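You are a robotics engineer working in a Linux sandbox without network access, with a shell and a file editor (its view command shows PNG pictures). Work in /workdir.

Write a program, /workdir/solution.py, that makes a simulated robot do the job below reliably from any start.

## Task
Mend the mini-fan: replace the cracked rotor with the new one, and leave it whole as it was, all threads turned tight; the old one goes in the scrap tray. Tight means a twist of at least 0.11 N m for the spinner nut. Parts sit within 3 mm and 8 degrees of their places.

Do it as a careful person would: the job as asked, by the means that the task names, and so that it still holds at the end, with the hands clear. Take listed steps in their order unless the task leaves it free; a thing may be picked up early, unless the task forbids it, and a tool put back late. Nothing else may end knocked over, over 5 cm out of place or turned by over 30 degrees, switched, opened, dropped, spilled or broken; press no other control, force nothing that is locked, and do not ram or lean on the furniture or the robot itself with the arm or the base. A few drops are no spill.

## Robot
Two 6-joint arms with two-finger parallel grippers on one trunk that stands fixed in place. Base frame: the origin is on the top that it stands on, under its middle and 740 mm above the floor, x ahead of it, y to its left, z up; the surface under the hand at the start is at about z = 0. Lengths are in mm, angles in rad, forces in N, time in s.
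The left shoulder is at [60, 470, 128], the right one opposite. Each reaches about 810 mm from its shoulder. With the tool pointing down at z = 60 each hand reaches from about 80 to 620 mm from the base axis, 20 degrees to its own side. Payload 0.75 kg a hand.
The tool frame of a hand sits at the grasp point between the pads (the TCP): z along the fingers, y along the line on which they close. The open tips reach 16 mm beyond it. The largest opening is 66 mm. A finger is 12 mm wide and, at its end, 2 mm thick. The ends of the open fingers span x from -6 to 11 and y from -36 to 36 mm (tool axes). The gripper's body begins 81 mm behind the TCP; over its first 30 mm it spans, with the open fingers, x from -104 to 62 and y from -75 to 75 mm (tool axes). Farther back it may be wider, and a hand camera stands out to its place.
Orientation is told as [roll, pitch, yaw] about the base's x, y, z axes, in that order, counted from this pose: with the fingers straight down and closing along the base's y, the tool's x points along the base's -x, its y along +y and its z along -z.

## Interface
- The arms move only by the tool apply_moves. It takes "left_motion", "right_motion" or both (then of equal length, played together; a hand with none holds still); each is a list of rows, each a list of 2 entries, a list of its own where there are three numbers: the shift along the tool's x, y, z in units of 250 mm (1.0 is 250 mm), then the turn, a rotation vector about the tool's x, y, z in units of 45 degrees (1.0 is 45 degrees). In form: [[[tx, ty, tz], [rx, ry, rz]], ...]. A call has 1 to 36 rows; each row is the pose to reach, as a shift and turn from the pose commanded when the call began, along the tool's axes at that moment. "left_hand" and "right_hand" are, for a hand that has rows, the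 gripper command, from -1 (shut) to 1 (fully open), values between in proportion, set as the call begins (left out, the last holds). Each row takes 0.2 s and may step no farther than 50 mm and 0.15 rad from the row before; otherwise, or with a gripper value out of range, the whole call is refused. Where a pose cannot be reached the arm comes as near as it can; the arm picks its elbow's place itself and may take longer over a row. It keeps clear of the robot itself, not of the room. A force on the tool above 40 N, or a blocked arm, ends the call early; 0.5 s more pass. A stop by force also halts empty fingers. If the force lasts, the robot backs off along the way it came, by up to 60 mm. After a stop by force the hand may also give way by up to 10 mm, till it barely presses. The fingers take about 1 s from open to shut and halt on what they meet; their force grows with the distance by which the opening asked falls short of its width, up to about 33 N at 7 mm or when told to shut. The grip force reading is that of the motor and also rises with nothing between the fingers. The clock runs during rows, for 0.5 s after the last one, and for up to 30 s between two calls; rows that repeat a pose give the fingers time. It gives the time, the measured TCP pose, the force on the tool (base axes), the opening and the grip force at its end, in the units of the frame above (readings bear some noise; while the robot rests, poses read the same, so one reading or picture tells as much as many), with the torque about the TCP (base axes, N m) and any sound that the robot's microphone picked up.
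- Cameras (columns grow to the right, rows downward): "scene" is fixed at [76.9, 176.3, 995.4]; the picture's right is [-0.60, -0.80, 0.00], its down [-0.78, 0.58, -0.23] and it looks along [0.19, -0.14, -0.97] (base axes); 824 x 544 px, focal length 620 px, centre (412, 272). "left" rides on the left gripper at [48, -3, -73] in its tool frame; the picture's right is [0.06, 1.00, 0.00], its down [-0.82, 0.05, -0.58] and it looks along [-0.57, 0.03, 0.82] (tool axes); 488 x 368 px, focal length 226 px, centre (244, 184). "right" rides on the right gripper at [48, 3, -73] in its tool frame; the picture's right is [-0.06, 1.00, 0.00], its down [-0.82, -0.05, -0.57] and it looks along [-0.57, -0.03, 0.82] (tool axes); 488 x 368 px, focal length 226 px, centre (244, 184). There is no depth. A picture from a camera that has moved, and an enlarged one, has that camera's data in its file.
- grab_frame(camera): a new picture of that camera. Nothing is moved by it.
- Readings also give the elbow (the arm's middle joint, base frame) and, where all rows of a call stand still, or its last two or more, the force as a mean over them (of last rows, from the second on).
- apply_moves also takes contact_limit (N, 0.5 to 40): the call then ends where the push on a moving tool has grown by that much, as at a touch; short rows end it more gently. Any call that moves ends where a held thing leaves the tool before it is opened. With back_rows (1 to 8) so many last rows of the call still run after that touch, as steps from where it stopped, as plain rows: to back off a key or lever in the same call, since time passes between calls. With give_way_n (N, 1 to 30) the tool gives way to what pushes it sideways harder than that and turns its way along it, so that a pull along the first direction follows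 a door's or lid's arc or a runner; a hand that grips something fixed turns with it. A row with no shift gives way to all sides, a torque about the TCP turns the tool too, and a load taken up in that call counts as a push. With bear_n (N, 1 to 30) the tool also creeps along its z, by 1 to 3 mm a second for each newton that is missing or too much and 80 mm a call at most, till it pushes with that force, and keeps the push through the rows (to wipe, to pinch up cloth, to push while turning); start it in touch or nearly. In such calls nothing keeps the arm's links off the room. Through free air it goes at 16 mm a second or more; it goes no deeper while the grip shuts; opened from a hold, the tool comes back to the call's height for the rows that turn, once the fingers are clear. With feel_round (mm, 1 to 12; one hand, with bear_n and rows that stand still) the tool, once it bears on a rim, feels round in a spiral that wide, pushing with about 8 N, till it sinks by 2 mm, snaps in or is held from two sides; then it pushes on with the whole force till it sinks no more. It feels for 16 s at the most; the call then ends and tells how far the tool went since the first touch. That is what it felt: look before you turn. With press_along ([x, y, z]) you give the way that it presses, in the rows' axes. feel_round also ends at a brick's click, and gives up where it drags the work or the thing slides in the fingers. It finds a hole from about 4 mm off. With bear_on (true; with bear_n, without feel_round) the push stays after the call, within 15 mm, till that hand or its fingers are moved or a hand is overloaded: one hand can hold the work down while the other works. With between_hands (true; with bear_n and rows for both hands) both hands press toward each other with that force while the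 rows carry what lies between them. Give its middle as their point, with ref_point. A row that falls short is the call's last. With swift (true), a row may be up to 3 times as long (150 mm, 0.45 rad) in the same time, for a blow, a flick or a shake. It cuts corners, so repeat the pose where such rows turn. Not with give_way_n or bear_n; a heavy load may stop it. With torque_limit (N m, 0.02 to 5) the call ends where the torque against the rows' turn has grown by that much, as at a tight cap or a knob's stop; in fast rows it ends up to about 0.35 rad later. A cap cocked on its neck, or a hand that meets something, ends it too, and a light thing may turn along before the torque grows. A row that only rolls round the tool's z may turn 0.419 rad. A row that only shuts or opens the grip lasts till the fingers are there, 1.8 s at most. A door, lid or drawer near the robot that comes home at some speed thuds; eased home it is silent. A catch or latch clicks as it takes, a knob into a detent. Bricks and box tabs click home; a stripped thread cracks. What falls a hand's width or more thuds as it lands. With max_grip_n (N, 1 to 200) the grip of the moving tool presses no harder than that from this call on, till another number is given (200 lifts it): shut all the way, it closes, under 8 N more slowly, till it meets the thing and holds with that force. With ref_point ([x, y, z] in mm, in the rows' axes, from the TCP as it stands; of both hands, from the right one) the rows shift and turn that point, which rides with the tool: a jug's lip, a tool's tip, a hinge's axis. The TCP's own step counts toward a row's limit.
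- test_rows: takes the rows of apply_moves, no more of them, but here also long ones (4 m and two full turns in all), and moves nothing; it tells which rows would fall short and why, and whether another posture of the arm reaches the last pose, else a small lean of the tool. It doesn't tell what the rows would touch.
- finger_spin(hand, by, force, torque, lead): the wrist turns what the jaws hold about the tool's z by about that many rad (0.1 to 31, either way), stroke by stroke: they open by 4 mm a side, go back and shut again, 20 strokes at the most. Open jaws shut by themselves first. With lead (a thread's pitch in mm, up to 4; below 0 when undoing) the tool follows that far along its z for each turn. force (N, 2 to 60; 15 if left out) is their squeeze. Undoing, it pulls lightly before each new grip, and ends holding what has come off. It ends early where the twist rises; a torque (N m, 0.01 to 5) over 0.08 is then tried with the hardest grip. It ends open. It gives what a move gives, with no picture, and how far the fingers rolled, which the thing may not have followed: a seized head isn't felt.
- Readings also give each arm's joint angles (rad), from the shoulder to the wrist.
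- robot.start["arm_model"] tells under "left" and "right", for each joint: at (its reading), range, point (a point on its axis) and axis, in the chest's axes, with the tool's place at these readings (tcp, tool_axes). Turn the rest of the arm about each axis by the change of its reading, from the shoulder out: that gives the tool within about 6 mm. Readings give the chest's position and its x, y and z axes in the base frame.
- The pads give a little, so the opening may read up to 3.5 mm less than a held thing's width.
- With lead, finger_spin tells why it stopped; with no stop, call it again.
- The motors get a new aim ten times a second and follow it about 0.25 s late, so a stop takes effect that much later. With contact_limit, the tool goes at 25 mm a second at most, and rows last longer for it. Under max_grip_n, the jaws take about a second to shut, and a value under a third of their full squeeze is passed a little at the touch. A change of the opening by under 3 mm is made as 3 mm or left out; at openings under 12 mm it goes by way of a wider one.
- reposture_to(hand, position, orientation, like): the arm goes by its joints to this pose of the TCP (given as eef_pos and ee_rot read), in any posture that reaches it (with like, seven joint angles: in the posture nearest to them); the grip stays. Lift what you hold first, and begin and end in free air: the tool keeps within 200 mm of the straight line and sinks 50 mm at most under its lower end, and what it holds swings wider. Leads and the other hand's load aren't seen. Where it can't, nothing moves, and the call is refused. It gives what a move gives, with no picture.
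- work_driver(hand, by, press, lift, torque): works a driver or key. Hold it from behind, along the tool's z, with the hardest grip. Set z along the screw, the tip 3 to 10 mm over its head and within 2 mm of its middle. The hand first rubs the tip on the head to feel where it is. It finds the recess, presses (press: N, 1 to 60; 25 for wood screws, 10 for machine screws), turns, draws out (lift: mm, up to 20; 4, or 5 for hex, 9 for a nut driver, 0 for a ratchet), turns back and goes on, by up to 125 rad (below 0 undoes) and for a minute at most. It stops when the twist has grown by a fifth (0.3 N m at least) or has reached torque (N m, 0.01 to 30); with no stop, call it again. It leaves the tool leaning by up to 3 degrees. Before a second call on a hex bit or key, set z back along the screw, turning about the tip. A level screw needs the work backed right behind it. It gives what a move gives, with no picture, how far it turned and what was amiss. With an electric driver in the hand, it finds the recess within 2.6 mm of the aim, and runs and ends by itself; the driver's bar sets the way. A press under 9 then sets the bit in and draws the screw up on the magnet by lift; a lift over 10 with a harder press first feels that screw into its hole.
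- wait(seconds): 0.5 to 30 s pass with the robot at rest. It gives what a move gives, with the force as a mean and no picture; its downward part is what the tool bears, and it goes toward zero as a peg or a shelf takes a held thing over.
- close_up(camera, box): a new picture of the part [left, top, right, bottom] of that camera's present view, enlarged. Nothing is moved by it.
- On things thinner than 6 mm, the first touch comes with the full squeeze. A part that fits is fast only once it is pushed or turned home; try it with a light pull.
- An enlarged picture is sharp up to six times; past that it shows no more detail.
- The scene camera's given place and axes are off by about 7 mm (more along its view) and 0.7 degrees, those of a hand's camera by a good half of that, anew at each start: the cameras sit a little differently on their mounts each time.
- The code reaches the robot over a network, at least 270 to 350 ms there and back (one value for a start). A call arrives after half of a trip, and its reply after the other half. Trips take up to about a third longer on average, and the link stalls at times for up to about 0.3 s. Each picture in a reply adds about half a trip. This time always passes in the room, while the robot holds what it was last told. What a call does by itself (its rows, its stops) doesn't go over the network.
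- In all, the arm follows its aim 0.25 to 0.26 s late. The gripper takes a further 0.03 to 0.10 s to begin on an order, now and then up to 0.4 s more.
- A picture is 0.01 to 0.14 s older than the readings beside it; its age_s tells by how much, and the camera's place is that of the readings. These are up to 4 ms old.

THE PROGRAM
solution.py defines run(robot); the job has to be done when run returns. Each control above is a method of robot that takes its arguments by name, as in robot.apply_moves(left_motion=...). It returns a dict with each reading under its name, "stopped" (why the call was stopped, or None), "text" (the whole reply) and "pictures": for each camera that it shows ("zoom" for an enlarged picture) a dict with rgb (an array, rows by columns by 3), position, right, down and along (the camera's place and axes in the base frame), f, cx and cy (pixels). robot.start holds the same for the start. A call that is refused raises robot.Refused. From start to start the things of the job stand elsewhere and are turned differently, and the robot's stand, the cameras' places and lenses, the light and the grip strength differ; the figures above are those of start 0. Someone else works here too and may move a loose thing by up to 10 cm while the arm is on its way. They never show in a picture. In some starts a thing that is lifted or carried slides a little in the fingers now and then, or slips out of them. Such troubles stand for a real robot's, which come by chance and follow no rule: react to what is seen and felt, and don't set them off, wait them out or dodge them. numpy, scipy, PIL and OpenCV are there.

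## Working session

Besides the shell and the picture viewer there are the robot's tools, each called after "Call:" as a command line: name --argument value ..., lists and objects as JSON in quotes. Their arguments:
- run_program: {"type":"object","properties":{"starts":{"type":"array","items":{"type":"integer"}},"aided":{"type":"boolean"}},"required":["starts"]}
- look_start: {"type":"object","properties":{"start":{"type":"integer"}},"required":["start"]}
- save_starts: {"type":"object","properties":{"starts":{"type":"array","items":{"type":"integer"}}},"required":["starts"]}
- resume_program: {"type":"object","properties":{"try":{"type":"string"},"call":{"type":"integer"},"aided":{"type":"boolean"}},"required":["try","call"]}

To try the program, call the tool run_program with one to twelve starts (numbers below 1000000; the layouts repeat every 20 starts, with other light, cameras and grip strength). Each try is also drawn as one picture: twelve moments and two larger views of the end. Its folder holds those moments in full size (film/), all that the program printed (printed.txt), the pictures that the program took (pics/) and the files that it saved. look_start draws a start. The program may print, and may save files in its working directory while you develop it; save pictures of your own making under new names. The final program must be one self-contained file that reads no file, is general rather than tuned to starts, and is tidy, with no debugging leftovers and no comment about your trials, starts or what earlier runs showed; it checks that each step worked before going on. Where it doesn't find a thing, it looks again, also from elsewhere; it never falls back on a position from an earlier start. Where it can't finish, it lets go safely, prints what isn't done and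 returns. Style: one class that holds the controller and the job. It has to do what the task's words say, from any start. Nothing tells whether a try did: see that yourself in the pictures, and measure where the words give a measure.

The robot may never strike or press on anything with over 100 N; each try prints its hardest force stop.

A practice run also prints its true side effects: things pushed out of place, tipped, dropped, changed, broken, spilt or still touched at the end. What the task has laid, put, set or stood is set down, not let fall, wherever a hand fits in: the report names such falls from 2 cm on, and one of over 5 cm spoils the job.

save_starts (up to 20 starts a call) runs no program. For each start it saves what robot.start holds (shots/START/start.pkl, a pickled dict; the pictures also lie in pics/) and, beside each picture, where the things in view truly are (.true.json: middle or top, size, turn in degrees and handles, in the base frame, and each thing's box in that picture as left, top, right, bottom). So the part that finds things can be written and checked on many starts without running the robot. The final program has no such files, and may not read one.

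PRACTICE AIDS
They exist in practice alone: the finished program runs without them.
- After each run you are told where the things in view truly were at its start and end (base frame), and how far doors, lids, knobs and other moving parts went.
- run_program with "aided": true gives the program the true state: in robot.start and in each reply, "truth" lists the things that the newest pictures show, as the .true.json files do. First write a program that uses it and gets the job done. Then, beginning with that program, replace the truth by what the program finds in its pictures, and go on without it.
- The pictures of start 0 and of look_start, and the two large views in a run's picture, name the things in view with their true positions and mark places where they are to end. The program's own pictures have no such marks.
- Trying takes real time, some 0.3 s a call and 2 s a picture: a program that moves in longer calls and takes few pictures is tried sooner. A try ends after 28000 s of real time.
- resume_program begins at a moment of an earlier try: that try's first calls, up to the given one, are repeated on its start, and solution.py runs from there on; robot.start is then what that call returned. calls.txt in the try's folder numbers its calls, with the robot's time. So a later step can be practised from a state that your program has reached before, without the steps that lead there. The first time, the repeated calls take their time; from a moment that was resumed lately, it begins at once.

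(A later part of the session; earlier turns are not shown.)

Call:
run_program --starts '[25,28,22,23,24,26,38]' --aided true

```text
start 25: the program ran to its end; ended at 371 s after 202 calls; force stops 0; side effects: none; picture: runs/043_start25/film.png
truly, at the start (base frame, mm): new rotor middle [274.0, 268.0, 20.0], turned 120.0 degrees; brass collar middle [305.0, 40.0, 92.0], turned -90.0 degrees; spinner nut middle [305.0, 40.0, 104.0], turned -90.0 degrees; fan guard middle [305.0, 40.0, 110.0], turned -90.0 degrees; cracked rotor middle [308.0, 40.0, 76.0], turned -90.0 degrees; scrap tray top [305.0, -225.0, 12.0], turned -90.0 degrees; mini-fan middle [305.0, 40.0, 57.0], turned -90.0 degrees; scrap tray middle [305.0, -225.0, 22.0], turned -90.0 degrees; brown project board middle [305.0, 30.0, 11.0], turned -90.0 degrees; leaflet middle [568.0, 16.0, 133.0], turned -90.0 degrees
truly, at the end (base frame, mm): new rotor middle [274.0, 268.0, 20.0], turned 120.0 degrees; brass collar middle [260.0, 81.0, 49.0], turned 123.0 degrees; spinner nut middle [184.0, 171.0, 16.0], turned 78.0 degrees; fan guard middle [63.0, 243.0, 21.0], turned -90.0 degrees; cracked rotor middle [309.0, 39.0, 76.0], turned -105.0 degrees; scrap tray top [306.0, -224.0, 12.0], turned -90.0 degrees; scrap tray middle [306.0, -224.0, 22.0], turned -90.0 degrees; mini-fan middle [305.0, 41.0, 57.0], turned -91.0 degrees; brown project board middle [306.0, 31.0, 11.0], turned -90.0 degrees; teal t-shirt middle [307.0, 623.0, 44.0], its own corners (two of the hem, then the upper outer ends) [[299.0, 717.0, 4.0], [326.0, 613.0, 2.0], [179.0, 704.0, 12.0], [367.0, 692.0, 1.0]], the middle of its top edge [276.0, 513.0, 4.0], 12% lying open
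case collar12
!!!!  the guard left the fingers @ remove_guard:1161 park:989 set_down:983 touch_down:970 travel:587 reach:555 move:536 send:508
!!!!  the fingers didn't close on the collar @ remove_collar:1197 lift_off:1503 lift_off:1192 grasp:918 shut_on:912
!!!!  the collar left the fingers @ remove_collar:1197 lift_off:1507 drop:1496 set_gap:593 send:508
!!!!  the collar isn't on the shaft @ remove_collar:1197 lift_off:1503 lift_off:1191 over_shaft:1066 measure_on_fan:1059
!!!!  the collar wasn't found @ remove_collar:1198 park:988 take:924 find:810
Not done: remove collar, remove old rotor, fit new rotor

start 28: the program ran to its end; ended at 397 s after 206 calls; force stops 0; side effects: none; picture: runs/043_start28/film.png
truly, at the start (base frame, mm): new rotor middle [358.0, 265.0, 20.0], turned -53.0 degrees; brass collar middle [355.0, 40.0, 92.0], turned -90.0 degrees; spinner nut middle [355.0, 40.0, 104.0], turned -90.0 degrees; fan guard middle [355.0, 40.0, 110.0], turned -90.0 degrees; cracked rotor middle [358.0, 40.0, 76.0], turned -90.0 degrees; scrap tray top [355.0, -225.0, 12.0], turned -90.0 degrees; mini-fan middle [355.0, 40.0, 57.0], turned -90.0 degrees; brown project board middle [355.0, 30.0, 11.0], turned -90.0 degrees; scrap tray middle [355.0, -225.0, 22.0], turned -90.0 degrees; leaflet middle [615.0, 30.0, 133.0], turned -90.0 degrees
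truly, at the end (base frame, mm): new rotor middle [358.0, 266.0, 20.0], turned -53.0 degrees; brass collar middle [322.0, 90.0, 71.0], turned -64.0 degrees; spinner nut middle [234.0, 170.0, 16.0], turned 172.0 degrees; fan guard middle [116.0, 246.0, 21.0], turned -89.0 degrees; cracked rotor middle [358.0, 42.0, 77.0], turned -87.0 degrees; scrap tray top [356.0, -224.0, 12.0], turned -90.0 degrees; scrap tray middle [356.0, -224.0, 22.0], turned -90.0 degrees; mini-fan middle [355.0, 42.0, 57.0], turned -89.0 degrees; brown project board middle [355.0, 31.0, 11.0], turned -90.0 degrees; teal t-shirt middle [357.0, 623.0, 44.0], its own corners (two of the hem, then the upper outer ends) [[349.0, 717.0, 4.0], [376.0, 613.0, 2.0], [229.0, 704.0, 12.0], [417.0, 692.0, 1.0]], the middle of its top edge [326.0, 513.0, 4.0], 12% lying open
case collar40
!!!!  the collar left the fingers @ remove_collar:1197 lift_off:1507 drop:1496 set_gap:593 send:508
!!!!  the collar wasn't found @ remove_collar:1198 park:988 take:924 find:810
!!!!  the collar wasn't found @ remove_collar:1198 park:988 take:924 find:810
!!!!  the collar wasn't found @ remove_collar:1198 park:988 take:924 find:810
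Not done: remove collar, remove old rotor, fit new rotor

start 22: the program ran to its end; ended at 371 s after 193 calls; force stops 0; side effects: fan body is still touched; picture: runs/043_start22/film.png
truly, at the start (base frame, mm): new rotor middle [309.0, 248.0, 20.0], turned 34.0 degrees; brass collar middle [355.0, 40.0, 92.0], turned -90.0 degrees; spinner nut middle [355.0, 40.0, 104.0], turned -90.0 degrees; fan guard middle [355.0, 40.0, 110.0], turned -90.0 degrees; cracked rotor middle [358.0, 40.0, 76.0], turned -90.0 degrees; scrap tray top [355.0, -225.0, 12.0], turned -90.0 degrees; mini-fan middle [355.0, 40.0, 57.0], turned -90.0 degrees; brown project board middle [355.0, 30.0, 11.0], turned -90.0 degrees; scrap tray middle [355.0, -225.0, 22.0], turned -90.0 degrees; leaflet middle [619.0, 17.0, 133.0], turned -90.0 degrees
truly, at the end (base frame, mm): new rotor middle [354.0, 41.0, 76.0], turned 35.0 degrees; brass collar middle [165.0, 110.0, 4.0], turned -92.0 degrees; spinner nut middle [237.0, 173.0, 16.0], turned 60.0 degrees; fan guard middle [119.0, 240.0, 21.0], turned -92.0 degrees; cracked rotor middle [128.0, -33.0, 12.0], turned -88.0 degrees; scrap tray top [356.0, -224.0, 12.0], turned -90.0 degrees; mini-fan middle [356.0, 37.0, 57.0], turned -90.0 degrees; brown project board middle [355.0, 31.0, 11.0], turned -90.0 degrees; scrap tray middle [356.0, -224.0, 22.0], turned -90.0 degrees; leaflet middle [619.0, 17.0, 133.0], turned -90.0 degrees
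case old0
!!!!  the cracked rotor left the fingers @ remove_old_rotor:1202 lift_off:1507 drop:1496 set_gap:593 send:508
The fan is mended, and the cracked rotor lies in the scrap tray.

start 23: the program ran to its end; ended at 397 s after 202 calls; force stops 0; side effects: fan body is still touched; picture: runs/043_start23/film.png
truly, at the start (base frame, mm): new rotor middle [399.0, 274.0, 20.0], turned 93.0 degrees; brass collar middle [355.0, 40.0, 92.0], turned -90.0 degrees; spinner nut middle [355.0, 40.0, 104.0], turned -90.0 degrees; fan guard middle [355.0, 40.0, 110.0], turned -90.0 degrees; cracked rotor middle [358.0, 40.0, 76.0], turned -90.0 degrees; scrap tray top [355.0, -225.0, 12.0], turned -90.0 degrees; mini-fan middle [355.0, 40.0, 57.0], turned -90.0 degrees; scrap tray middle [355.0, -225.0, 22.0], turned -90.0 degrees; brown project board middle [355.0, 30.0, 11.0], turned -90.0 degrees; leaflet middle [615.0, 30.0, 133.0], turned -90.0 degrees
truly, at the end (base frame, mm): new rotor middle [350.0, 39.0, 76.0], turned 90.0 degrees; brass collar middle [232.0, 109.0, 12.0], turned -87.0 degrees; spinner nut middle [235.0, 169.0, 16.0], turned 137.0 degrees; fan guard middle [113.0, 240.0, 21.0], turned -86.0 degrees; cracked rotor middle [127.0, -32.0, 12.0], turned -105.0 degrees; scrap tray top [355.0, -224.0, 12.0], turned -90.0 degrees; mini-fan middle [354.0, 39.0, 57.0], turned -87.0 degrees; brown project board middle [355.0, 31.0, 11.0], turned -90.0 degrees; scrap tray middle [355.0, -224.0, 22.0], turned -90.0 degrees; leaflet middle [615.0, 30.0, 133.0], turned -90.0 degrees
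case old2
!!!!  the cracked rotor left the fingers @ remove_old_rotor:1202 lift_off:1507 drop:1496 set_gap:593 send:508
!!!!  the cracked rotor left the fingers @ remove_old_rotor:1203 park:989 set_down:983 touch_down:970 travel:586 reach:555 move:536 send:508
The fan is mended, and the cracked rotor lies in the scrap tray.

start 24: the program ran to its end; ended at 549 s after 274 calls; force stops 0; side effects: none; picture: runs/043_start24/film.png
truly, at the start (base frame, mm): new rotor middle [400.0, 211.0, 20.0], turned -84.0 degrees; brass collar middle [355.0, -10.0, 92.0], turned -90.0 degrees; spinner nut middle [355.0, -10.0, 104.0], turned -90.0 degrees; fan guard middle [355.0, -10.0, 110.0], turned -90.0 degrees; cracked rotor middle [358.0, -10.0, 76.0], turned -90.0 degrees; scrap tray top [355.0, -275.0, 12.0], turned -90.0 degrees; mini-fan middle [355.0, -10.0, 57.0], turned -90.0 degrees; brown project board middle [355.0, -20.0, 11.0], turned -90.0 degrees; scrap tray middle [355.0, -275.0, 22.0], turned -90.0 degrees; leaflet middle [615.0, -20.0, 133.0], turned -90.0 degrees
truly, at the end (base frame, mm): new rotor middle [134.0, 36.0, 12.0], turned -81.0 degrees; brass collar middle [235.0, -81.0, 12.0], turned -85.0 degrees; spinner nut middle [234.0, -139.0, 16.0], turned -130.0 degrees; fan guard middle [115.0, -230.0, 21.0], turned -89.0 degrees; cracked rotor middle [351.0, 24.0, 92.0], turned -91.0 degrees; scrap tray top [355.0, -276.0, 12.0], turned -90.0 degrees; scrap tray middle [355.0, -276.0, 22.0], turned -90.0 degrees; teal t-shirt middle [357.0, 573.0, 44.0], its own corners (two of the hem, then the upper outer ends) [[349.0, 667.0, 4.0], [376.0, 563.0, 2.0], [229.0, 654.0, 12.0], [417.0, 642.0, 1.0]], the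 middle of its top edge [326.0, 463.0, 4.0], 12% lying open; mini-fan middle [350.0, -5.0, 57.0], turned -93.0 degrees; brown project board middle [355.0, -21.0, 11.0], turned -90.0 degrees
case old2b
!!!!  the cracked rotor left the fingers @ remove_old_rotor:1207 lift_off:1507 drop:1496 set_gap:593 send:508
!!!!  the cracked rotor isn't on the shaft @ remove_old_rotor:1207 lift_off:1503 lift_off:1191 over_shaft:1066 measure_on_fan:1059
!!!!  the cracked rotor wasn't found @ remove_old_rotor:1208 scrap_old_rotor:1223 take:924 find:810
!!!!  the cracked rotor wasn't found @ remove_old_rotor:1208 scrap_old_rotor:1223 take:924 find:810
Not done: remove old rotor, fit new rotor

start 26: the program ran to its end; ended at 523 s after 278 calls; force stops 1, the hardest at 40 N; side effects: none; picture: runs/043_start26/film.png
truly, at the start (base frame, mm): new rotor middle [335.0, 219.0, 20.0], turned -135.0 degrees; brass collar middle [305.0, -10.0, 92.0], turned -90.0 degrees; spinner nut middle [305.0, -10.0, 104.0], turned -90.0 degrees; fan guard middle [305.0, -10.0, 110.0], turned -90.0 degrees; cracked rotor middle [308.0, -10.0, 76.0], turned -90.0 degrees; scrap tray top [305.0, -275.0, 12.0], turned -90.0 degrees; mini-fan middle [305.0, -10.0, 57.0], turned -90.0 degrees; scrap tray middle [305.0, -275.0, 22.0], turned -90.0 degrees; brown project board middle [305.0, -20.0, 11.0], turned -90.0 degrees; leaflet middle [564.0, -10.0, 133.0], turned -90.0 degrees
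truly, at the end (base frame, mm): new rotor middle [78.0, 88.0, 12.0], turned -140.0 degrees; brass collar middle [183.0, -77.0, 12.0], turned -90.0 degrees; spinner nut middle [183.0, -140.0, 16.0], turned -177.0 degrees; fan guard middle [62.0, -221.0, 21.0], turned -93.0 degrees; cracked rotor middle [280.0, -11.0, 93.0], turned -90.0 degrees; scrap tray top [306.0, -276.0, 12.0], turned -90.0 degrees; scrap tray middle [306.0, -276.0, 22.0], turned -90.0 degrees; mini-fan middle [302.0, -7.0, 57.0], turned -96.0 degrees; teal t-shirt middle [307.0, 573.0, 44.0], its own corners (two of the hem, then the upper outer ends) [[299.0, 667.0, 4.0], [326.0, 563.0, 2.0], [179.0, 654.0, 12.0], [367.0, 642.0, 1.0]], the middle of its top edge [276.0, 463.0, 4.0], 12% lying open; brown project board middle [305.0, -21.0, 11.0], turned -90.0 degrees
case old3
!!!!  the cracked rotor left the fingers @ remove_old_rotor:1207 lift_off:1507 drop:1496 set_gap:593 send:508
!!!!  the right hand was stopped on its way @ remove_old_rotor:1207 lift_off:1503 lift_off:1191 over_shaft:1065 travel:587 reach:556
!!!!  the cracked rotor isn't on the shaft @ remove_old_rotor:1207 lift_off:1503 lift_off:1191 over_shaft:1066 measure_on_fan:1059
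!!!!  the cracked rotor wasn't found @ remove_old_rotor:1208 scrap_old_rotor:1223 take:924 find:810
Not done: remove old rotor, fit new rotor

start 38: the program ran to its end; ended at 395 s after 202 calls; force stops 0; side effects: fan body is still touched; picture: runs/043_start38/film.png
truly, at the start (base frame, mm): new rotor middle [511.0, 439.0, 18.0], turned -16.0 degrees; spinner nut middle [355.0, 140.0, 104.0], turned -90.0 degrees; fan guard middle [355.0, 140.0, 110.0], turned -90.0 degrees; cracked rotor middle [358.0, 140.0, 76.0], turned -90.0 degrees; scrap tray top [355.0, -125.0, 12.0], turned -90.0 degrees; scrap tray middle [355.0, -125.0, 22.0], turned -90.0 degrees; mini-fan middle [355.0, 140.0, 57.0], turned -90.0 degrees; brown project board middle [355.0, 130.0, 11.0], turned -90.0 degrees; teal t-shirt middle [358.0, 723.0, 44.0], its own corners (two of the hem, then the upper outer ends) [[350.0, 817.0, 4.0], [377.0, 713.0, 2.0], [229.0, 804.0, 12.0], [417.0, 792.0, 1.0]], the middle of its top edge [326.0, 613.0, 4.0], 12% lying open; leaflet middle [615.0, 130.0, 133.0], turned -90.0 degrees
truly, at the end (base frame, mm): new rotor middle [354.0, 144.0, 76.0], turned 17.0 degrees; brass collar middle [234.0, 207.0, 12.0], turned -92.0 degrees; spinner nut middle [232.0, 270.0, 16.0], turned 40.0 degrees; fan guard middle [110.0, 275.0, 21.0], turned -92.0 degrees; cracked rotor middle [125.0, -38.0, 12.0], turned -91.0 degrees; scrap tray top [356.0, -124.0, 12.0], turned -90.0 degrees; mini-fan middle [355.0, 141.0, 57.0], turned -92.0 degrees; brown project board middle [356.0, 131.0, 11.0], turned -90.0 degrees; scrap tray middle [356.0, -124.0, 22.0], turned -90.0 degrees; leaflet middle [615.0, 130.0, 133.0], turned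 -90.0 degrees
case old0b
!!!!  the cracked rotor left the fingers @ remove_old_rotor:1202 lift_off:1507 drop:1496 set_gap:593 send:508
The fan is mended, and the cracked rotor lies in the scrap tray.
```

```bash
cd /workdir; ls; wc -l src/*.py; cat dev/build.py; diff <(cat /tmp/src_041/e_job.py) src/e_job.py; for f in a_head b_models c_vision d_arm; do diff /tmp/src_041/$f.py src/$f.py; done
```

```text
dev
pics
runs
shots
solution.py
src
start0
   44 src/a_head.py
   99 src/b_models.py
  222 src/c_vision.py
   67 src/d_arm.py
  963 src/e_job.py
 1395 total
"""build.py final | build.py [--resume RUN STATE] [--first S] [--last S] [--extra FILE] [--truth]"""
import sys,glob,base64,pickle,argparse
src=''.join(open(f).read() for f in sorted(glob.glob('/workdir/src/*.py')))
if sys.argv[1:]==['final']: open('/workdir/solution.py','w').write(src); sys.exit()
ap=argparse.ArgumentParser(); ap.add_argument('--resume',nargs=2); ap.add_argument('--first'); ap.add_argument('--last'); ap.add_argument('--extra'); ap.add_argument('--truth',action='store_true'); a=ap.parse_args()
st=None
if a.resume:
    raw=open(glob.glob(f'/workdir/runs/{a.resume[0]}*/state_{a.resume[1]}.pkl')[0],'rb').read(); st=base64.b64encode(raw).decode(); print('resume at call',pickle.loads(raw)['n'])
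    a.first=a.first or a.resume[1]
t=src+open('/workdir/dev/wrap.py').read()+(open(a.extra).read() if a.extra else '')+f'\nFIRST={a.first!r}; LAST={a.last!r}; TRUTH={a.truth}\nSTATE={st!r}\n'
open('/workdir/solution.py','w').write(t); compile(t,'s','exec')
327a328,329
>         things += [(at_height(self.board + [0, side * (CLUTTER_FROM + 500), 0], CLUTTER_HEIGHT), 500, SQUARE)
>                    for side in (1, -1)]
340a343,344
>         if self.near_fan(part.pos, part.pos, 0) and part.pos[2] < self.fan.pos[2] - 14:
>             return False  # the fingers don't fit down the housing
405a410,417
>     def find_fan_again(self):
>         if self.guard.place == "fan":
>             self.find(self.worker, self.guard)
>         else:
>             self.overlook(self.worker, *self.fan.pos[:2])
>             self.see_rim()
>         self.rest(self.worker)
> 
565c577,578
<         self.reach(hand, face + 110 * out + 130 * UP, axes, 10, gap=44)
---
>         away = face + 110 * out + 130 * UP
>         self.reach(hand, away, axes, 10, gap=44)
570a584,586
>                 self.reach(hand, away, axes, 10)
>                 self.rest(hand)
>                 self.find_fan_again()
608a625,626
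>             if self.worker.held is None and (part is not self.nut or part.over > THREAD - 1):
>                 part.place = "loose"
919c937
<         except RuntimeError as trouble:
---
>         except (RuntimeError, ValueError, cv2.error) as trouble:
87a88
> CLUTTER_FROM, CLUTTER_HEIGHT = 480.0, 100.0  # other things may lie that far to the fan's sides, and that high
```

```bash
cd /workdir; cat src/e_job.py
```

```text
# ---------------------------------------------------------------- the controller and the job

class FanRepair:
    """A step that doesn't work raises RuntimeError and is tried again from a fresh look."""

    def __init__(self, robot):
        self.robot = robot
        self.readings = robot.start
        self.left, self.right = self.make_hand("left"), self.make_hand("right")
        self.worker = self.helper = None
        self.guard = make_part("guard", GUARD, None, 77, 42, 40, 9.5, 37.6)
        self.nut = make_part("nut", NUT, "orange", 15, 14, 30, 9.5, 16.6)
        self.collar = make_part("collar", COLLAR, "gold", 13, 8, 26, 6, 2.6)
        self.old = make_part("cracked rotor", HUB, "tan", 67, 24, 38, 7.5, -5.4)
        self.new = make_part("new rotor", HUB, "blue", 67, 24, 38, 7.5, -5.4)
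        self.parts = [self.guard, self.nut, self.collar, self.old, self.new]
        for part in self.parts[:4]:
            part.place = "fan"
        self.guard.turn = self.guard.turn_on_fan = 0.0
        self.fan = Bag(pos=None, axis=UP, steadied=False)  # pos is the middle of the rim
        self.board = self.tray = None
        self.scene_error = np.zeros(3)
        self.white = {camera: white_point(picture) for camera, picture in robot.start["pictures"].items()}
        self.sounds = ""

    def make_hand(self, name):
        """`lean` turns the tool's axes as read into those that its camera finds; `aim` is the joints' command."""
        start = self.robot.start
        hand = Bag(name=name, side=SIDE[name], lean=np.eye(3), held=None, grasp=None, camera_error=np.zeros(3),
                   chain=arm_chain(start["arm_model"][name], np.array(start["chest position"])))
        pos, axes = self.pose(hand)
        picture = start["pictures"][name]
        hand.camera_pos, hand.camera_axes = axes.T @ (picture["position"] - pos), camera_axes(picture) @ axes
        hand.aim = self.joints(hand)
        return hand

    # ------------------------------------------------------------ moving

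    def call(self, control, **arguments):
        try:
            reply = getattr(self.robot, control)(**arguments)
        except self.robot.Refused as refusal:
            raise RuntimeError(f"{control} was refused: {refusal}") from refusal
        if "left_eef_pos" in reply:
            self.readings = reply
        self.sounds += str(reply.get("heard", ""))
        return reply

    def read(self, hand, key):
        return np.array(self.readings[f"{hand.name}_{key}"], float)

    def pose(self, hand):
        axes = Rotation.from_euler("xyz", self.read(hand, "ee_rot")).as_matrix() @ DOWN
        return self.read(hand, "eef_pos"), hand.lean @ axes

    def joints(self, hand):
        pos, axes = self.pose(hand)
        return inverse(hand.chain, pos, hand.lean.T @ axes, self.read(hand, "joint angles")[hand.chain.moving])

    def wrist(self, hand):
        """The last joint's angle, counted anticlockwise from above on both arms."""
        return hand.side * self.joints(hand)[5]

    def send(self, hand, rows, gap=None, **options):
        options[f"{hand.name}_motion"] = rows
        if gap is not None:
            options[f"{hand.name}_hand"] = float(np.clip(2 * gap / FULL_GAP - 1, -1, 1))
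        reply = self.call("apply_moves", **options)
        if "measured one" in (reply["stopped"] or ""):
            self.left.aim, self.right.aim = self.joints(self.left), self.joints(self.right)
        if hand.held and self.read(hand, "finger_gap") < hand.held.width - 9:
            part, hand.held = hand.held, None
            if part.place == "hand":
                part.pos, part.axis, part.place = self.pose(hand)[0] - 10 * UP, UP, "loose"
            raise RuntimeError(f"the {part.name} left the fingers")
        if self.fan.steadied and self.read(self.helper, "finger_gap") < 12:
            self.fan.steadied = False
            raise RuntimeError("the pivot knob left the fingers")
        return reply

    def move(self, hand, pos, axes=None, pace=36.0, pressing=False, **options):
        """Goes straight to a pose, with each joint's command ahead of it by its lag. True if nothing stopped it.

        When `pressing`, the pose lies beyond what the tool will touch, and the soft arm bears on that.
        """
        first, first_axes = self.pose(hand)
        rotation = np.zeros(3) if axes is None else turn_vector(axes @ first_axes.T)
        count = int(min(33, 1 + np.ceil(1.57 * max(length(pos - first) / pace, length(rotation) / 0.11))))
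        start = joints = moved = self.joints(hand)
        lag, way, aims = np.clip(hand.aim - start, LAG_DOWN - 0.003, LAG_UP + 0.003), np.zeros(6), []
        for share in (1 - np.cos(np.pi * np.arange(1, count + 1) / count)) / 2:
            between = hand.lean.T @ turn(share * rotation) @ first_axes
            joints = inverse(hand.chain, first + share * (pos - first), between, joints)
            turning = (np.abs(joints - moved) > 0.0015) | (np.sign(joints - moved) == way)
            way = np.where(turning, np.sign(joints - moved), way)
            moved = np.where(turning, joints, moved)
            lag = np.where(way > 0, np.maximum(lag, LAG_UP), np.where(way < 0, np.minimum(lag, LAG_DOWN), lag))
            aims.append(moved + lag)
        aims[:1] = np.linspace(hand.aim, aims[0], 2 + min(2, int(np.abs(aims[0] - hand.aim).max() / 0.06)))
        poses = [forward(hand.chain, aim)[:2] for aim in aims]
        origin, frame = poses[0]
        rows = [row(frame.T @ (p - origin), turn_vector(frame.T @ a)) for p, a in poses[1:]]
        reply = self.send(hand, rows + rows[-1:], **options)
        now = self.joints(hand)
        if "row's line" in (reply["stopped"] or ""):
            (here, here_axes, _), end, along = forward(hand.chain, now), poses[-1][0], unit(pos - first)
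            hand.aim = inverse(hand.chain, end + along * (along @ (here - end)), here_axes, now)
        elif reply["stopped"]:
            hand.aim = now
        elif pressing:
            hand.aim = aims[-1]
        else:
            lag = np.clip(aims[-1] - now, LAG_DOWN - 0.003, LAG_UP + 0.003)
            sliding = (np.sign(now - start) == way) & (np.abs(now - start) > 0.004)
            hand.aim = now + np.where(sliding, 0.7 * np.where(way > 0, LAG_UP, LAG_DOWN) + 0.3 * lag, lag)
        return not reply["stopped"]

    def reach(self, hand, pos, axes=None, within=2.0, **options):
        """Moves to a pose in free air, or as near as the arm's length allows, and makes up for what it falls short."""
        pos = drawn_in(hand.chain, pos, self.pose(hand)[1] if axes is None else axes)
        for _ in range(4):
            if not self.move(hand, pos, axes, **options):
                raise RuntimeError(f"the {hand.name} hand was stopped on its way")
            miss = length(self.pose(hand)[0] - pos)
            if miss < within:
                return
        if miss > within + 12:
            raise RuntimeError(f"the {hand.name} hand can't reach {np.round(pos)}")

    def settle(self, hand):
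        """Puts the command where the joints have no wish to creep."""
        (origin, frame, _), hand.aim = forward(hand.chain, hand.aim), self.joints(hand) + (LAG_UP + LAG_DOWN) / 2
        pos, axes, _ = forward(hand.chain, hand.aim)
        self.send(hand, [row(frame.T @ (pos - origin), turn_vector(frame.T @ axes))])

    def near_fan(self, a, b, margin):
        return self.fan.pos is not None and distance_to_path(self.fan.pos, a, b) < RIM_RADIUS + margin

    def travel(self, hand, pos, axes, within=5.0, gap=None):
        """Goes up, across and down, as low as clears the things on the way."""
        here, here_axes = self.pose(hand)
        part = hand.held
        hang = TIPS + (part.height - part.bite if part else 0)
        height = max(70, 58 + hang)
        if self.near_fan(here, pos, 38 + (part.radius if part else 40)):
            tops = [self.fan.pos[2] + SHAFT_TIP]
            tops += [p.pos[2] + 3 for p in self.parts if p.place != "hand" and p.pos is not None]
            height = max(tops) + hang + 12
        if length((pos - here)[:2]) > 12 or length(turn_vector(axes @ here_axes.T)) > 0.2:
            if here[2] < height - 3:
                self.reach(hand, at_height(here, height), within=6)
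            if pos[2] < height - 3:
                self.reach(hand, at_height(pos, height), axes, within=9, gap=gap)
        self.reach(hand, pos, axes, within, gap=gap)

    def rest(self, hand):
        self.travel(hand, np.array([130.0, 290.0 * hand.side, 200.0]), upright(), within=15)

    def set_gap(self, hand, gap):
        self.send(hand, [row()], gap)
        if abs(self.read(hand, "finger_gap") - gap) > 3 and self.read(hand, "grasp_force") < 20:
            self.send(hand, [row()] * 3)
        return float(self.read(hand, "finger_gap"))

    def roll(self, hand, angle, step=0.415, gap=None, **options):
        """Turns the wrist, clockwise from above if the angle is positive. Gives the angle that it made."""
        before = self.wrist(hand)
        count = int(np.clip(np.ceil(abs(angle) / step), 1, 35))
        rows = [row(rotation=(0, 0, angle * i / count)) for i in range(1 if gap is None else 0, count + 1)]
        self.send(hand, rows, gap, **options)
        hand.aim = np.r_[hand.aim[:5], self.joints(hand)[5]]
        return before - self.wrist(hand)

    # ------------------------------------------------------------ looking

    def look(self, hand, target=None, size=None):
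        """A view from the hand's camera, enlarged round `target` if one is given."""
        if target is None:
            picture = self.call("grab_frame", camera=hand.name)["pictures"][hand.name]
        else:
            pos, axes = self.pose(hand)
            whole = self.robot.start["pictures"][hand.name]
            q = hand.camera_axes @ (axes.T @ (target - pos) - hand.camera_pos - hand.camera_error)
            full = np.array(whole["rgb"].shape[1::-1], float)
            half = full / 2 * np.clip(2 * whole["f"] * size / max(q[2], 1) / full[1], 1 / 6, 1)
            middle = np.clip(whole["f"] * q[:2] / max(q[2], 1) + [whole["cx"], whole["cy"]], half, full - half)
            box = [int(v) for v in np.r_[middle - half, middle + half]]
            picture = self.call("close_up", camera=hand.name, box=box)["pictures"]["zoom"]
        axes = camera_axes(picture).T @ hand.camera_axes
        pos = picture["position"] - axes @ hand.camera_pos
        axes = hand.lean @ axes
        view = make_view(picture, self.white[hand.name], pos + axes @ (hand.camera_pos + hand.camera_error),
                         hand.camera_axes @ axes.T)
        view.tool, view.tool_axes, view.whole = pos, axes, view.free.copy()
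        for block in finger_blocks(self.read(hand, "finger_gap")):
            hide(view, pos + block @ axes.T)
        return view

    def look_at_scene(self):
        picture = self.call("grab_frame", camera="scene")["pictures"]["scene"]
        return make_view(picture, self.white["scene"], picture["position"] - self.scene_error, camera_axes(picture))

    def calibrate(self, hand):
        """Finds where the hand's camera truly sits, from where it sees the fingers."""
        for yaw in (0.0, -0.5, 0.5, -1.0):
            self.reach(hand, np.array([130.0, 290.0 * hand.side, 200.0]), upright(yaw * hand.side), 15, gap=FULL_GAP)
            pos, axes = self.pose(hand)
            view = self.look(hand, pos + 8 * axes[:, 2], 42)
            view.free = view.whole
            found = fit([view], finger_outline(FULL_GAP), view.tool, view.tool_axes, 6.5, 0.012)
            if found.score > 0.75:
                hand.camera_error -= view.tool_axes.T @ (found.pos - view.tool)
                return
        raise RuntimeError(f"the {hand.name} camera doesn't show the fingers")

    def detect(self, view, model, coarse, guess, axis, radius, enough=0.55):
        """The best fit of an outline within `radius` of the guess, or None."""
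        axes = swing(UP, axis)
        best, most = None, 0
        for _, place in search_outline(view, coarse, guess, axes, radius)[:3]:
            found = fit([view], model, place, axes, 5.0, 0.07)
            if found.score > enough and found.count > 25 and found.count * found.score > most:
                best, most = found, found.count * found.score
                if found.score > 0.8:
                    break
        return best

    def level_on_fan(self, hand, found, over_rim):
        """Takes the fan's axis as the true vertical, and corrects the hand's lean and the fan's place by it."""
        tool, correction = self.pose(hand)[0], swing(found.axis, UP)
        hand.lean = correction @ hand.lean
        self.fan.pos = tool + correction @ (found.pos - tool) - over_rim * UP
        for part in self.parts:
            if part.place == "fan":
                part.pos, part.axis = self.fan.pos + part.seat * UP, UP

    def see_rim(self):
        view = self.look(self.worker)
        enough = 0.3 if self.worker.held in (self.old, self.new) else 0.5
        found = fit([view], RIM, self.fan.pos, np.eye(3), 2.5, 0.025)
        if found.score < enough:
            found = self.detect(view, RIM, RIM, self.fan.pos, UP, 40 if self.fan.steadied else 120, enough)
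        if found is None:
            raise RuntimeError("the fan's rim isn't in sight")
        self.level_on_fan(self.worker, found, 0)

    def see_close(self, hand, part, spread=2.5, lean=0.05):
        """Measures a part that is about where it is thought to be. False if it isn't there."""
        view = self.look(hand, part.pos - 4 * part.axis, min(part.width, 2 * part.radius) / 2 + 10) \
            if part is not self.guard else self.look(hand)
        found = fit([view], part.model, part.pos, swing(UP, part.axis), spread, lean)
        if found.score < 0.6:
            found = self.detect(view, part.model, part.coarse, part.pos, part.axis, 14)
        if found is None or self.colour_share(view, part, found) < 0.4:
            return False
        part.pos, part.axis = found.pos, found.axis
        if part is self.guard:
            part.turn = spoke_turn(view, part, part.turn)
        return True

    @staticmethod
    def colour_share(view, part, found):
        if part.colour is None:
            return 1.0
        points = found.pos + ring(0.33 * part.width, 0, ANY)["point"] @ swing(UP, found.axis).T
        return has_colour(sample(view.rgb, project(view, points)[None]), part.colour, 1.6).mean()

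    def see_in_hand(self, hand):
        """Measures how the held part sits in the fingers."""
        part = hand.held
        pos, axes = self.pose(hand)
        part.pos, part.axis = pos + axes @ hand.grasp.pos, axes @ hand.grasp.axis
        if not self.see_close(hand, part):
            raise RuntimeError(f"the {part.name} has shifted in the fingers")
        hand.grasp = Bag(pos=axes.T @ (part.pos - pos), axis=axes.T @ part.axis)

    def candidates(self, view, part, centre, radius, least=0.15):
        if part is self.guard:
            found = search_outline(view, part.coarse, centre, np.eye(3), radius)
< truncated lines 281-614 >
        self.reach(hand, pos + [0, 110 * hand.side, 130], within=10)
        self.rest(hand)

    # ------------------------------------------------------------ work at the shaft

    def measure_on_fan(self, part, over):
        """Looks at the fan and at a part on it. Gives how far over its seat that is; `over` is what is expected."""
        self.see_rim()
        part.pos, part.axis = self.fan.pos + (part.seat + over) * UP, UP
        if not self.see_close(self.worker, part, 3.0, 0.02):
            if self.worker.held is None and (part is not self.nut or part.over > THREAD - 1):
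                part.place = "loose"
            raise RuntimeError(f"the {part.name} isn't on the shaft")
        return part.pos[2] - self.fan.pos[2] - part.seat

    def over_shaft(self, part, over=0.0):
        self.steady_fan()
        top = max(part.seat + over, SHAFT_TIP)
        self.travel(self.worker, self.fan.pos + (top + TIPS + 12) * UP, upright(), 9, part.width + 14)
        return self.measure_on_fan(part, over)

    def stroke_range(self):
        """The wrist's angles between which the worker's bracket keeps clear of the helper."""
        hand = self.worker
        x_axis = self.pose(hand)[1][:, 0]
        ahead = self.wrist(hand) - np.arctan2(-x_axis[1], -x_axis[0])
        ahead = (ahead + np.pi) % (2 * np.pi) - np.pi
        low, high = sorted((ahead - 0.5 * hand.side, ahead + 2.6 * hand.side))
        limit = np.abs(hand.chain.limits[5]).min() - 0.08
        return max(low, -limit), min(high, limit)

    def wind_to(self, angle, **options):
        return self.roll(self.worker, self.wrist(self.worker) - angle, **options)

    def wind_back(self, way):
        """Lets the nut go and turns the wrist back for a stroke: `way` is 1 for tightening and -1 for undoing."""
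        self.worker.held = None
        self.wind_to(self.stroke_range()[way > 0], gap=self.nut.width + 9)

    def stroke(self, way, **options):
        """Takes the nut afresh and turns it as far as the wrist goes. Gives its travel along the thread."""
        self.wind_back(way)
        self.worker.held = self.nut
        angle = way * self.wind_to(self.stroke_range()[way < 0], gap=0, **options)
        if angle < 1 and not self.readings["stopped"]:
            raise RuntimeError("the wrist doesn't turn")
        return angle * PITCH / (2 * np.pi)

    def face_nut(self, over, bite):
        """Measures the nut, and sets the open fingers round it for the next strokes."""
        hand, nut = self.worker, self.nut
        hand.held = None
        self.wind_to(np.mean(self.stroke_range()) - 0.8 * hand.side, gap=nut.width + 12)
        over = self.measure_on_fan(nut, over)
        self.straddle(hand, nut, bite)
        self.settle(hand)
        return over

    def line_up(self, entry):
        """Holds the part on the fan's axis, just over the height `entry` of its top at which it meets the fan."""
        hand = self.worker
        self.steady_fan()
        above = self.fan.pos + (entry + 12) * UP
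        self.travel(hand, *self.tool_for(hand, above, 0.0))
        self.see_in_hand(hand)
        if hand.held is self.guard:  # it hides the rim, so the last sight of that has to do
            yaw = self.fan_turn(self.fan.pos) + self.guard.turn_on_fan - self.guard.turn
            self.reach(hand, *self.tool_for(hand, above, yaw), within=5)
        else:
            self.see_rim()
        for clear, within in ((6, 0.7), (5, 0.8), (4, 0.9), (3, 1.0), (3, 1.2), (3, 1.5)):
            self.move(hand, *self.tool_for(hand, self.fan.pos + (entry + clear) * UP), pace=4)
            if length((self.held_top(hand) - self.fan.pos)[:2]) < within:
                break

    def held_height(self):
        return self.held_top(self.worker)[2] - self.fan.pos[2]

    def press_to(self, height, **options):
        """Lowers the held part along the fan's axis toward that height of its top. Gives the height it gets to."""
        hand = self.worker
        self.move(hand, *self.tool_for(hand, self.fan.pos + height * UP), pace=5, pressing=True, **options)
        return self.held_height()

    def enter_shaft(self, depth):
        """Gets the held part's hole over the shaft's tip, and `depth` down on it."""
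        hand, part = self.worker, self.worker.held
        entry = SHAFT_TIP + part.height
        self.line_up(entry)
        if self.press_to(entry - depth) > entry - 2.5:
            self.send(hand, [row()] * 2, bear_n=8, feel_round=4)
            hand.aim = self.joints(hand) + np.where(forward(hand.chain, hand.aim)[2][2] < 0, LAG_UP, LAG_DOWN)
        if self.held_height() > entry - 2.5:
            raise RuntimeError(f"the {part.name} didn't go on to the shaft")

    # ------------------------------------------------------------ taking the fan apart

    def remove_guard(self):
        hand, guard = self.worker, self.guard
        if guard.place == "fan":
            self.steady_fan()
            self.find(hand, guard)
            guard.turn_on_fan = guard.turn - self.fan_turn(guard.pos)
            self.grasp(hand, guard)
            pos, hold, self.sounds = self.pose(hand)[0], self.pose(self.helper)[0], ""
            for lift in (6, 12, 18, 24, 30):
                self.move(hand, pos + lift * UP, pace=4, pressing=True)
                if "pop" in self.sounds or (self.pose(hand)[0] - pos - self.pose(self.helper)[0] + hold)[2] > 14:
                    break
            else:
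                self.move(hand, pos, pace=4)
                raise RuntimeError("the guard didn't come off")
            guard.place = "hand"
            self.ease_hold()
        self.park(hand, guard)

    def remove_nut(self):
        hand, nut = self.worker, self.nut
        if nut.place == "fan":
            over = self.over_shaft(nut, nut.over)
            for goal in (THREAD / 2, THREAD + 0.6):
                if over > goal - 0.4 and goal < THREAD:
                    continue
                nut.over = over = self.face_nut(over, 9)
                while over < goal:
                    over += self.stroke(-1, step=0.2) if over < 0.3 else self.stroke(-1, torque_limit=0.25)
                    nut.over = min(over, THREAD)
                    if self.readings["stopped"]:
                        break
            nut.pos = self.fan.pos + (nut.seat + nut.over) * UP
            self.shut_on(hand, nut)
            pos = self.pose(hand)[0]
            self.move(hand, pos + 6 * UP, pace=4)
            if self.measure_on_fan(nut, nut.over + 5) < THREAD + 2:
                self.move(hand, pos, pace=4)
                raise RuntimeError("the nut is still on its thread")
            nut.place = "hand"
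            self.reach(hand, pos + 22 * UP, pace=8, within=6)
            self.wind_to(np.mean(self.stroke_range()) - 0.8 * hand.side)
        self.park(hand, nut)

    def lift_off(self, part):
        hand = self.worker
        if part.place == "fan":
            self.over_shaft(part)
            self.grasp(hand, part)
            self.reach(hand, self.pose(hand)[0] + (SHAFT_TIP - part.seat + part.height + 14) * UP, pace=10, within=6)
            part.place = "hand"

    def remove_collar(self):
        self.lift_off(self.collar)
        self.park(self.worker, self.collar)

    def remove_old_rotor(self):
        if self.worker is self.left:
            self.lift_off(self.old)
            self.park(self.left, self.old, self.right)
        else:
            if self.old.place == "fan":
                self.find_tray()
            self.lift_off(self.old)
            self.scrap_old_rotor()

    def pass_new_rotor(self):
        """Brings the new rotor to where the right hand reaches it."""
        if self.worker is self.right:
            self.rest(self.right)
            self.park(self.left, self.new, self.right)
            self.rest(self.left)

    def scrap_old_rotor(self):
        hand, rotor = self.right, self.old
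        if rotor.place == "tray":
            return
        if hand.held is not rotor:
            self.find_tray()
            self.take(hand, rotor)
        if not -12 < self.touch_down(hand, at_height(self.tray, TRAY_FLOOR)) < 10:
            self.set_down(hand)
            raise RuntimeError("the cracked rotor didn't come down on the tray's floor")
        self.release(hand, "loose")
        seen = self.candidates(self.find_tray(), rotor, rotor.pos, 60)
        if not seen or np.abs(seen[0] - self.tray)[:2].max() > TRAY_HALF - rotor.radius + 15:
            raise RuntimeError("the cracked rotor doesn't lie in the tray")
        rotor.place = "tray"

    # ------------------------------------------------------------ putting it together

    def slide_on(self, part):
        hand = self.worker
        if part.place != "fan":
            self.take(hand, part)
            self.enter_shaft(7)
            if self.held_height() > part.seat + 1:
                self.press_to(part.seat - 2)
            self.release(hand, "fan")
        if abs(self.over_shaft(part)) > 1.2:
            self.grasp(hand, part)
            self.press_to(part.seat - 4)
            self.release(hand, "fan")
            if abs(self.over_shaft(part)) > 1.2:
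                raise RuntimeError(f"the {part.name} isn't seated")

    def fit_new_rotor(self):
        self.slide_on(self.new)

    def fit_collar(self):
        self.slide_on(self.collar)

    def fit_nut(self):
        """Starts the nut on its thread and runs it down."""
        hand, nut = self.worker, self.nut
        if nut.place != "fan":
            self.take(hand, nut)
            self.enter_shaft(SHAFT_TIP + nut.height - nut.seat - THREAD + 2.5)
            nut.place, nut.over = "fan", THREAD
            self.wind_to(self.stroke_range()[0], step=0.2, torque_limit=0.25)
            self.move(hand, self.pose(hand)[0])
        else:
            self.over_shaft(nut, nut.over)
        for _ in range(5):
            nut.over = self.face_nut(nut.over, 14)
            if nut.over < 0.7:
                return
            goal = max(nut.over - 1.0, 0.5) if nut.over > THREAD - 0.7 else 0.5
            while nut.over > goal:
                nut.over -= self.stroke(1, torque_limit=0.12)
                if self.readings["stopped"]:
                    break
        raise RuntimeError("the nut doesn't run down its thread")

    def twist(self):
        """The torque with which the worker holds against the nut."""
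        self.send(self.worker, [row()] * 3)
        return self.read(self.worker, "moment")[2]

    def tighten_nut(self):
        hand, nut = self.worker, self.nut
        if self.pose(hand)[0][2] > nut.pos[2] + TIPS - 8:
            self.face_nut(self.over_shaft(nut), 14)
        for _ in range(4):
            self.stroke(1, step=0.12, torque_limit=0.13)
            if self.readings["stopped"]:
                break
        self.wind_back(1)
        self.shut_on(hand, nut)
        tight = False
        for _ in range(24):
            self.roll(hand, 0.04)
            tight = self.read(hand, "moment")[2] > TIGHT and self.twist() > TIGHT
            if tight:
                break
        self.settle(hand)
        self.release(hand, "fan")
        self.wind_to(np.mean(self.stroke_range()) - 0.8 * hand.side)
        if self.measure_on_fan(nut, 0) > 0.8 or not tight:
            raise RuntimeError("the nut isn't tight")

    def fit_guard(self):
        """Sets the guard in the rim and pushes it with the fingertips till it snaps home."""
        hand, guard = self.worker, self.guard
        if guard.place == "fan":
            self.remove_guard()
            self.over_shaft(self.nut)
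        self.take(hand, guard)
        self.line_up(guard.height)
        self.sounds = ""
        self.press_to(guard.seat - 1)
        self.release(hand, "fan")
        self.check_guard()
        self.reach(hand, *self.grip_pose(guard, -5), within=3, gap=0)
        self.move(hand, *self.grip_pose(guard, 2), pace=4, pressing=True)
        for force in (22, 26, 30, 30):
            if "snap" not in self.sounds:
                self.send(hand, [row()] * 6, bear_n=force)
        self.send(hand, [row()] * 8, bear_n=1)
        hand.aim = self.joints(hand)
        self.reach(hand, self.pose(hand)[0] + 22 * UP, within=9)
        self.set_gap(hand, guard.width + 14)
        self.check_guard()
        if "snap" not in self.sounds:
            raise RuntimeError("the guard didn't snap home")

    def check_guard(self):
        guard = self.guard
        if not (self.see_close(self.worker, guard) and length(guard.axis - UP) < 0.04
                and guard.pos[2] - self.fan.pos[2] < guard.seat + 2.5):
            raise RuntimeError("the guard doesn't sit level in the rim")

    def clear_hands(self):
        for hand in (self.left, self.right):
            if not (hand is self.helper and self.fan.steadied):
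                self.rest(hand)
        if self.fan.steadied:
            self.let_fan_go()

    # ------------------------------------------------------------ the job

    def steps(self):
        return [self.survey, self.pass_new_rotor, self.steady_fan, self.remove_guard, self.remove_nut,
                self.remove_collar, self.remove_old_rotor, self.fit_new_rotor, self.fit_collar, self.fit_nut,
                self.tighten_nut, self.fit_guard, self.clear_hands, self.scrap_old_rotor, self.clear_hands]

    def back_off(self, hand):
        """Lets go of whatever is fast on the fan or was gripped amiss, and draws the hand back into free air."""
        if hand.held is None or hand.held.place == "fan":
            hand.held = None
            self.move(hand, self.pose(hand)[0], gap=self.read(hand, "finger_gap") + 12)
        pos, axes = self.pose(hand)
        if pos[2] < 170:
            self.reach(hand, pos - 45 * axes[:, 2], pace=12, within=20)

    def recover(self):
        for hand in (self.left, self.right):
            if not (hand is self.helper and self.fan.steadied):
                self.back_off(hand)
        if self.fan.steadied:
            self.ease_hold()

    def attempt(self, action):
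        try:
            action()
        except (RuntimeError, ValueError, cv2.error) as trouble:
            print(f"{action.__name__}: {trouble}")
            return False
        return True

    def set_down_all(self):
        for hand in (self.left, self.right):
            if hand.held:
                self.set_down(hand)

    def run(self):
        steps = self.steps()
        for done, step in enumerate(steps):
            for _ in range(TRIES):
                if self.attempt(step):
                    break
                self.attempt(self.recover)
            else:
                self.attempt(self.set_down_all)
                self.attempt(self.clear_hands)
                print("Not done:", ", ".join(s.__name__.replace("_", " ") for s in steps[done:]))
                return
        print("The fan is mended, and the cracked rotor lies in the scrap tray.")


def run(robot):
    FanRepair(robot).run()
```

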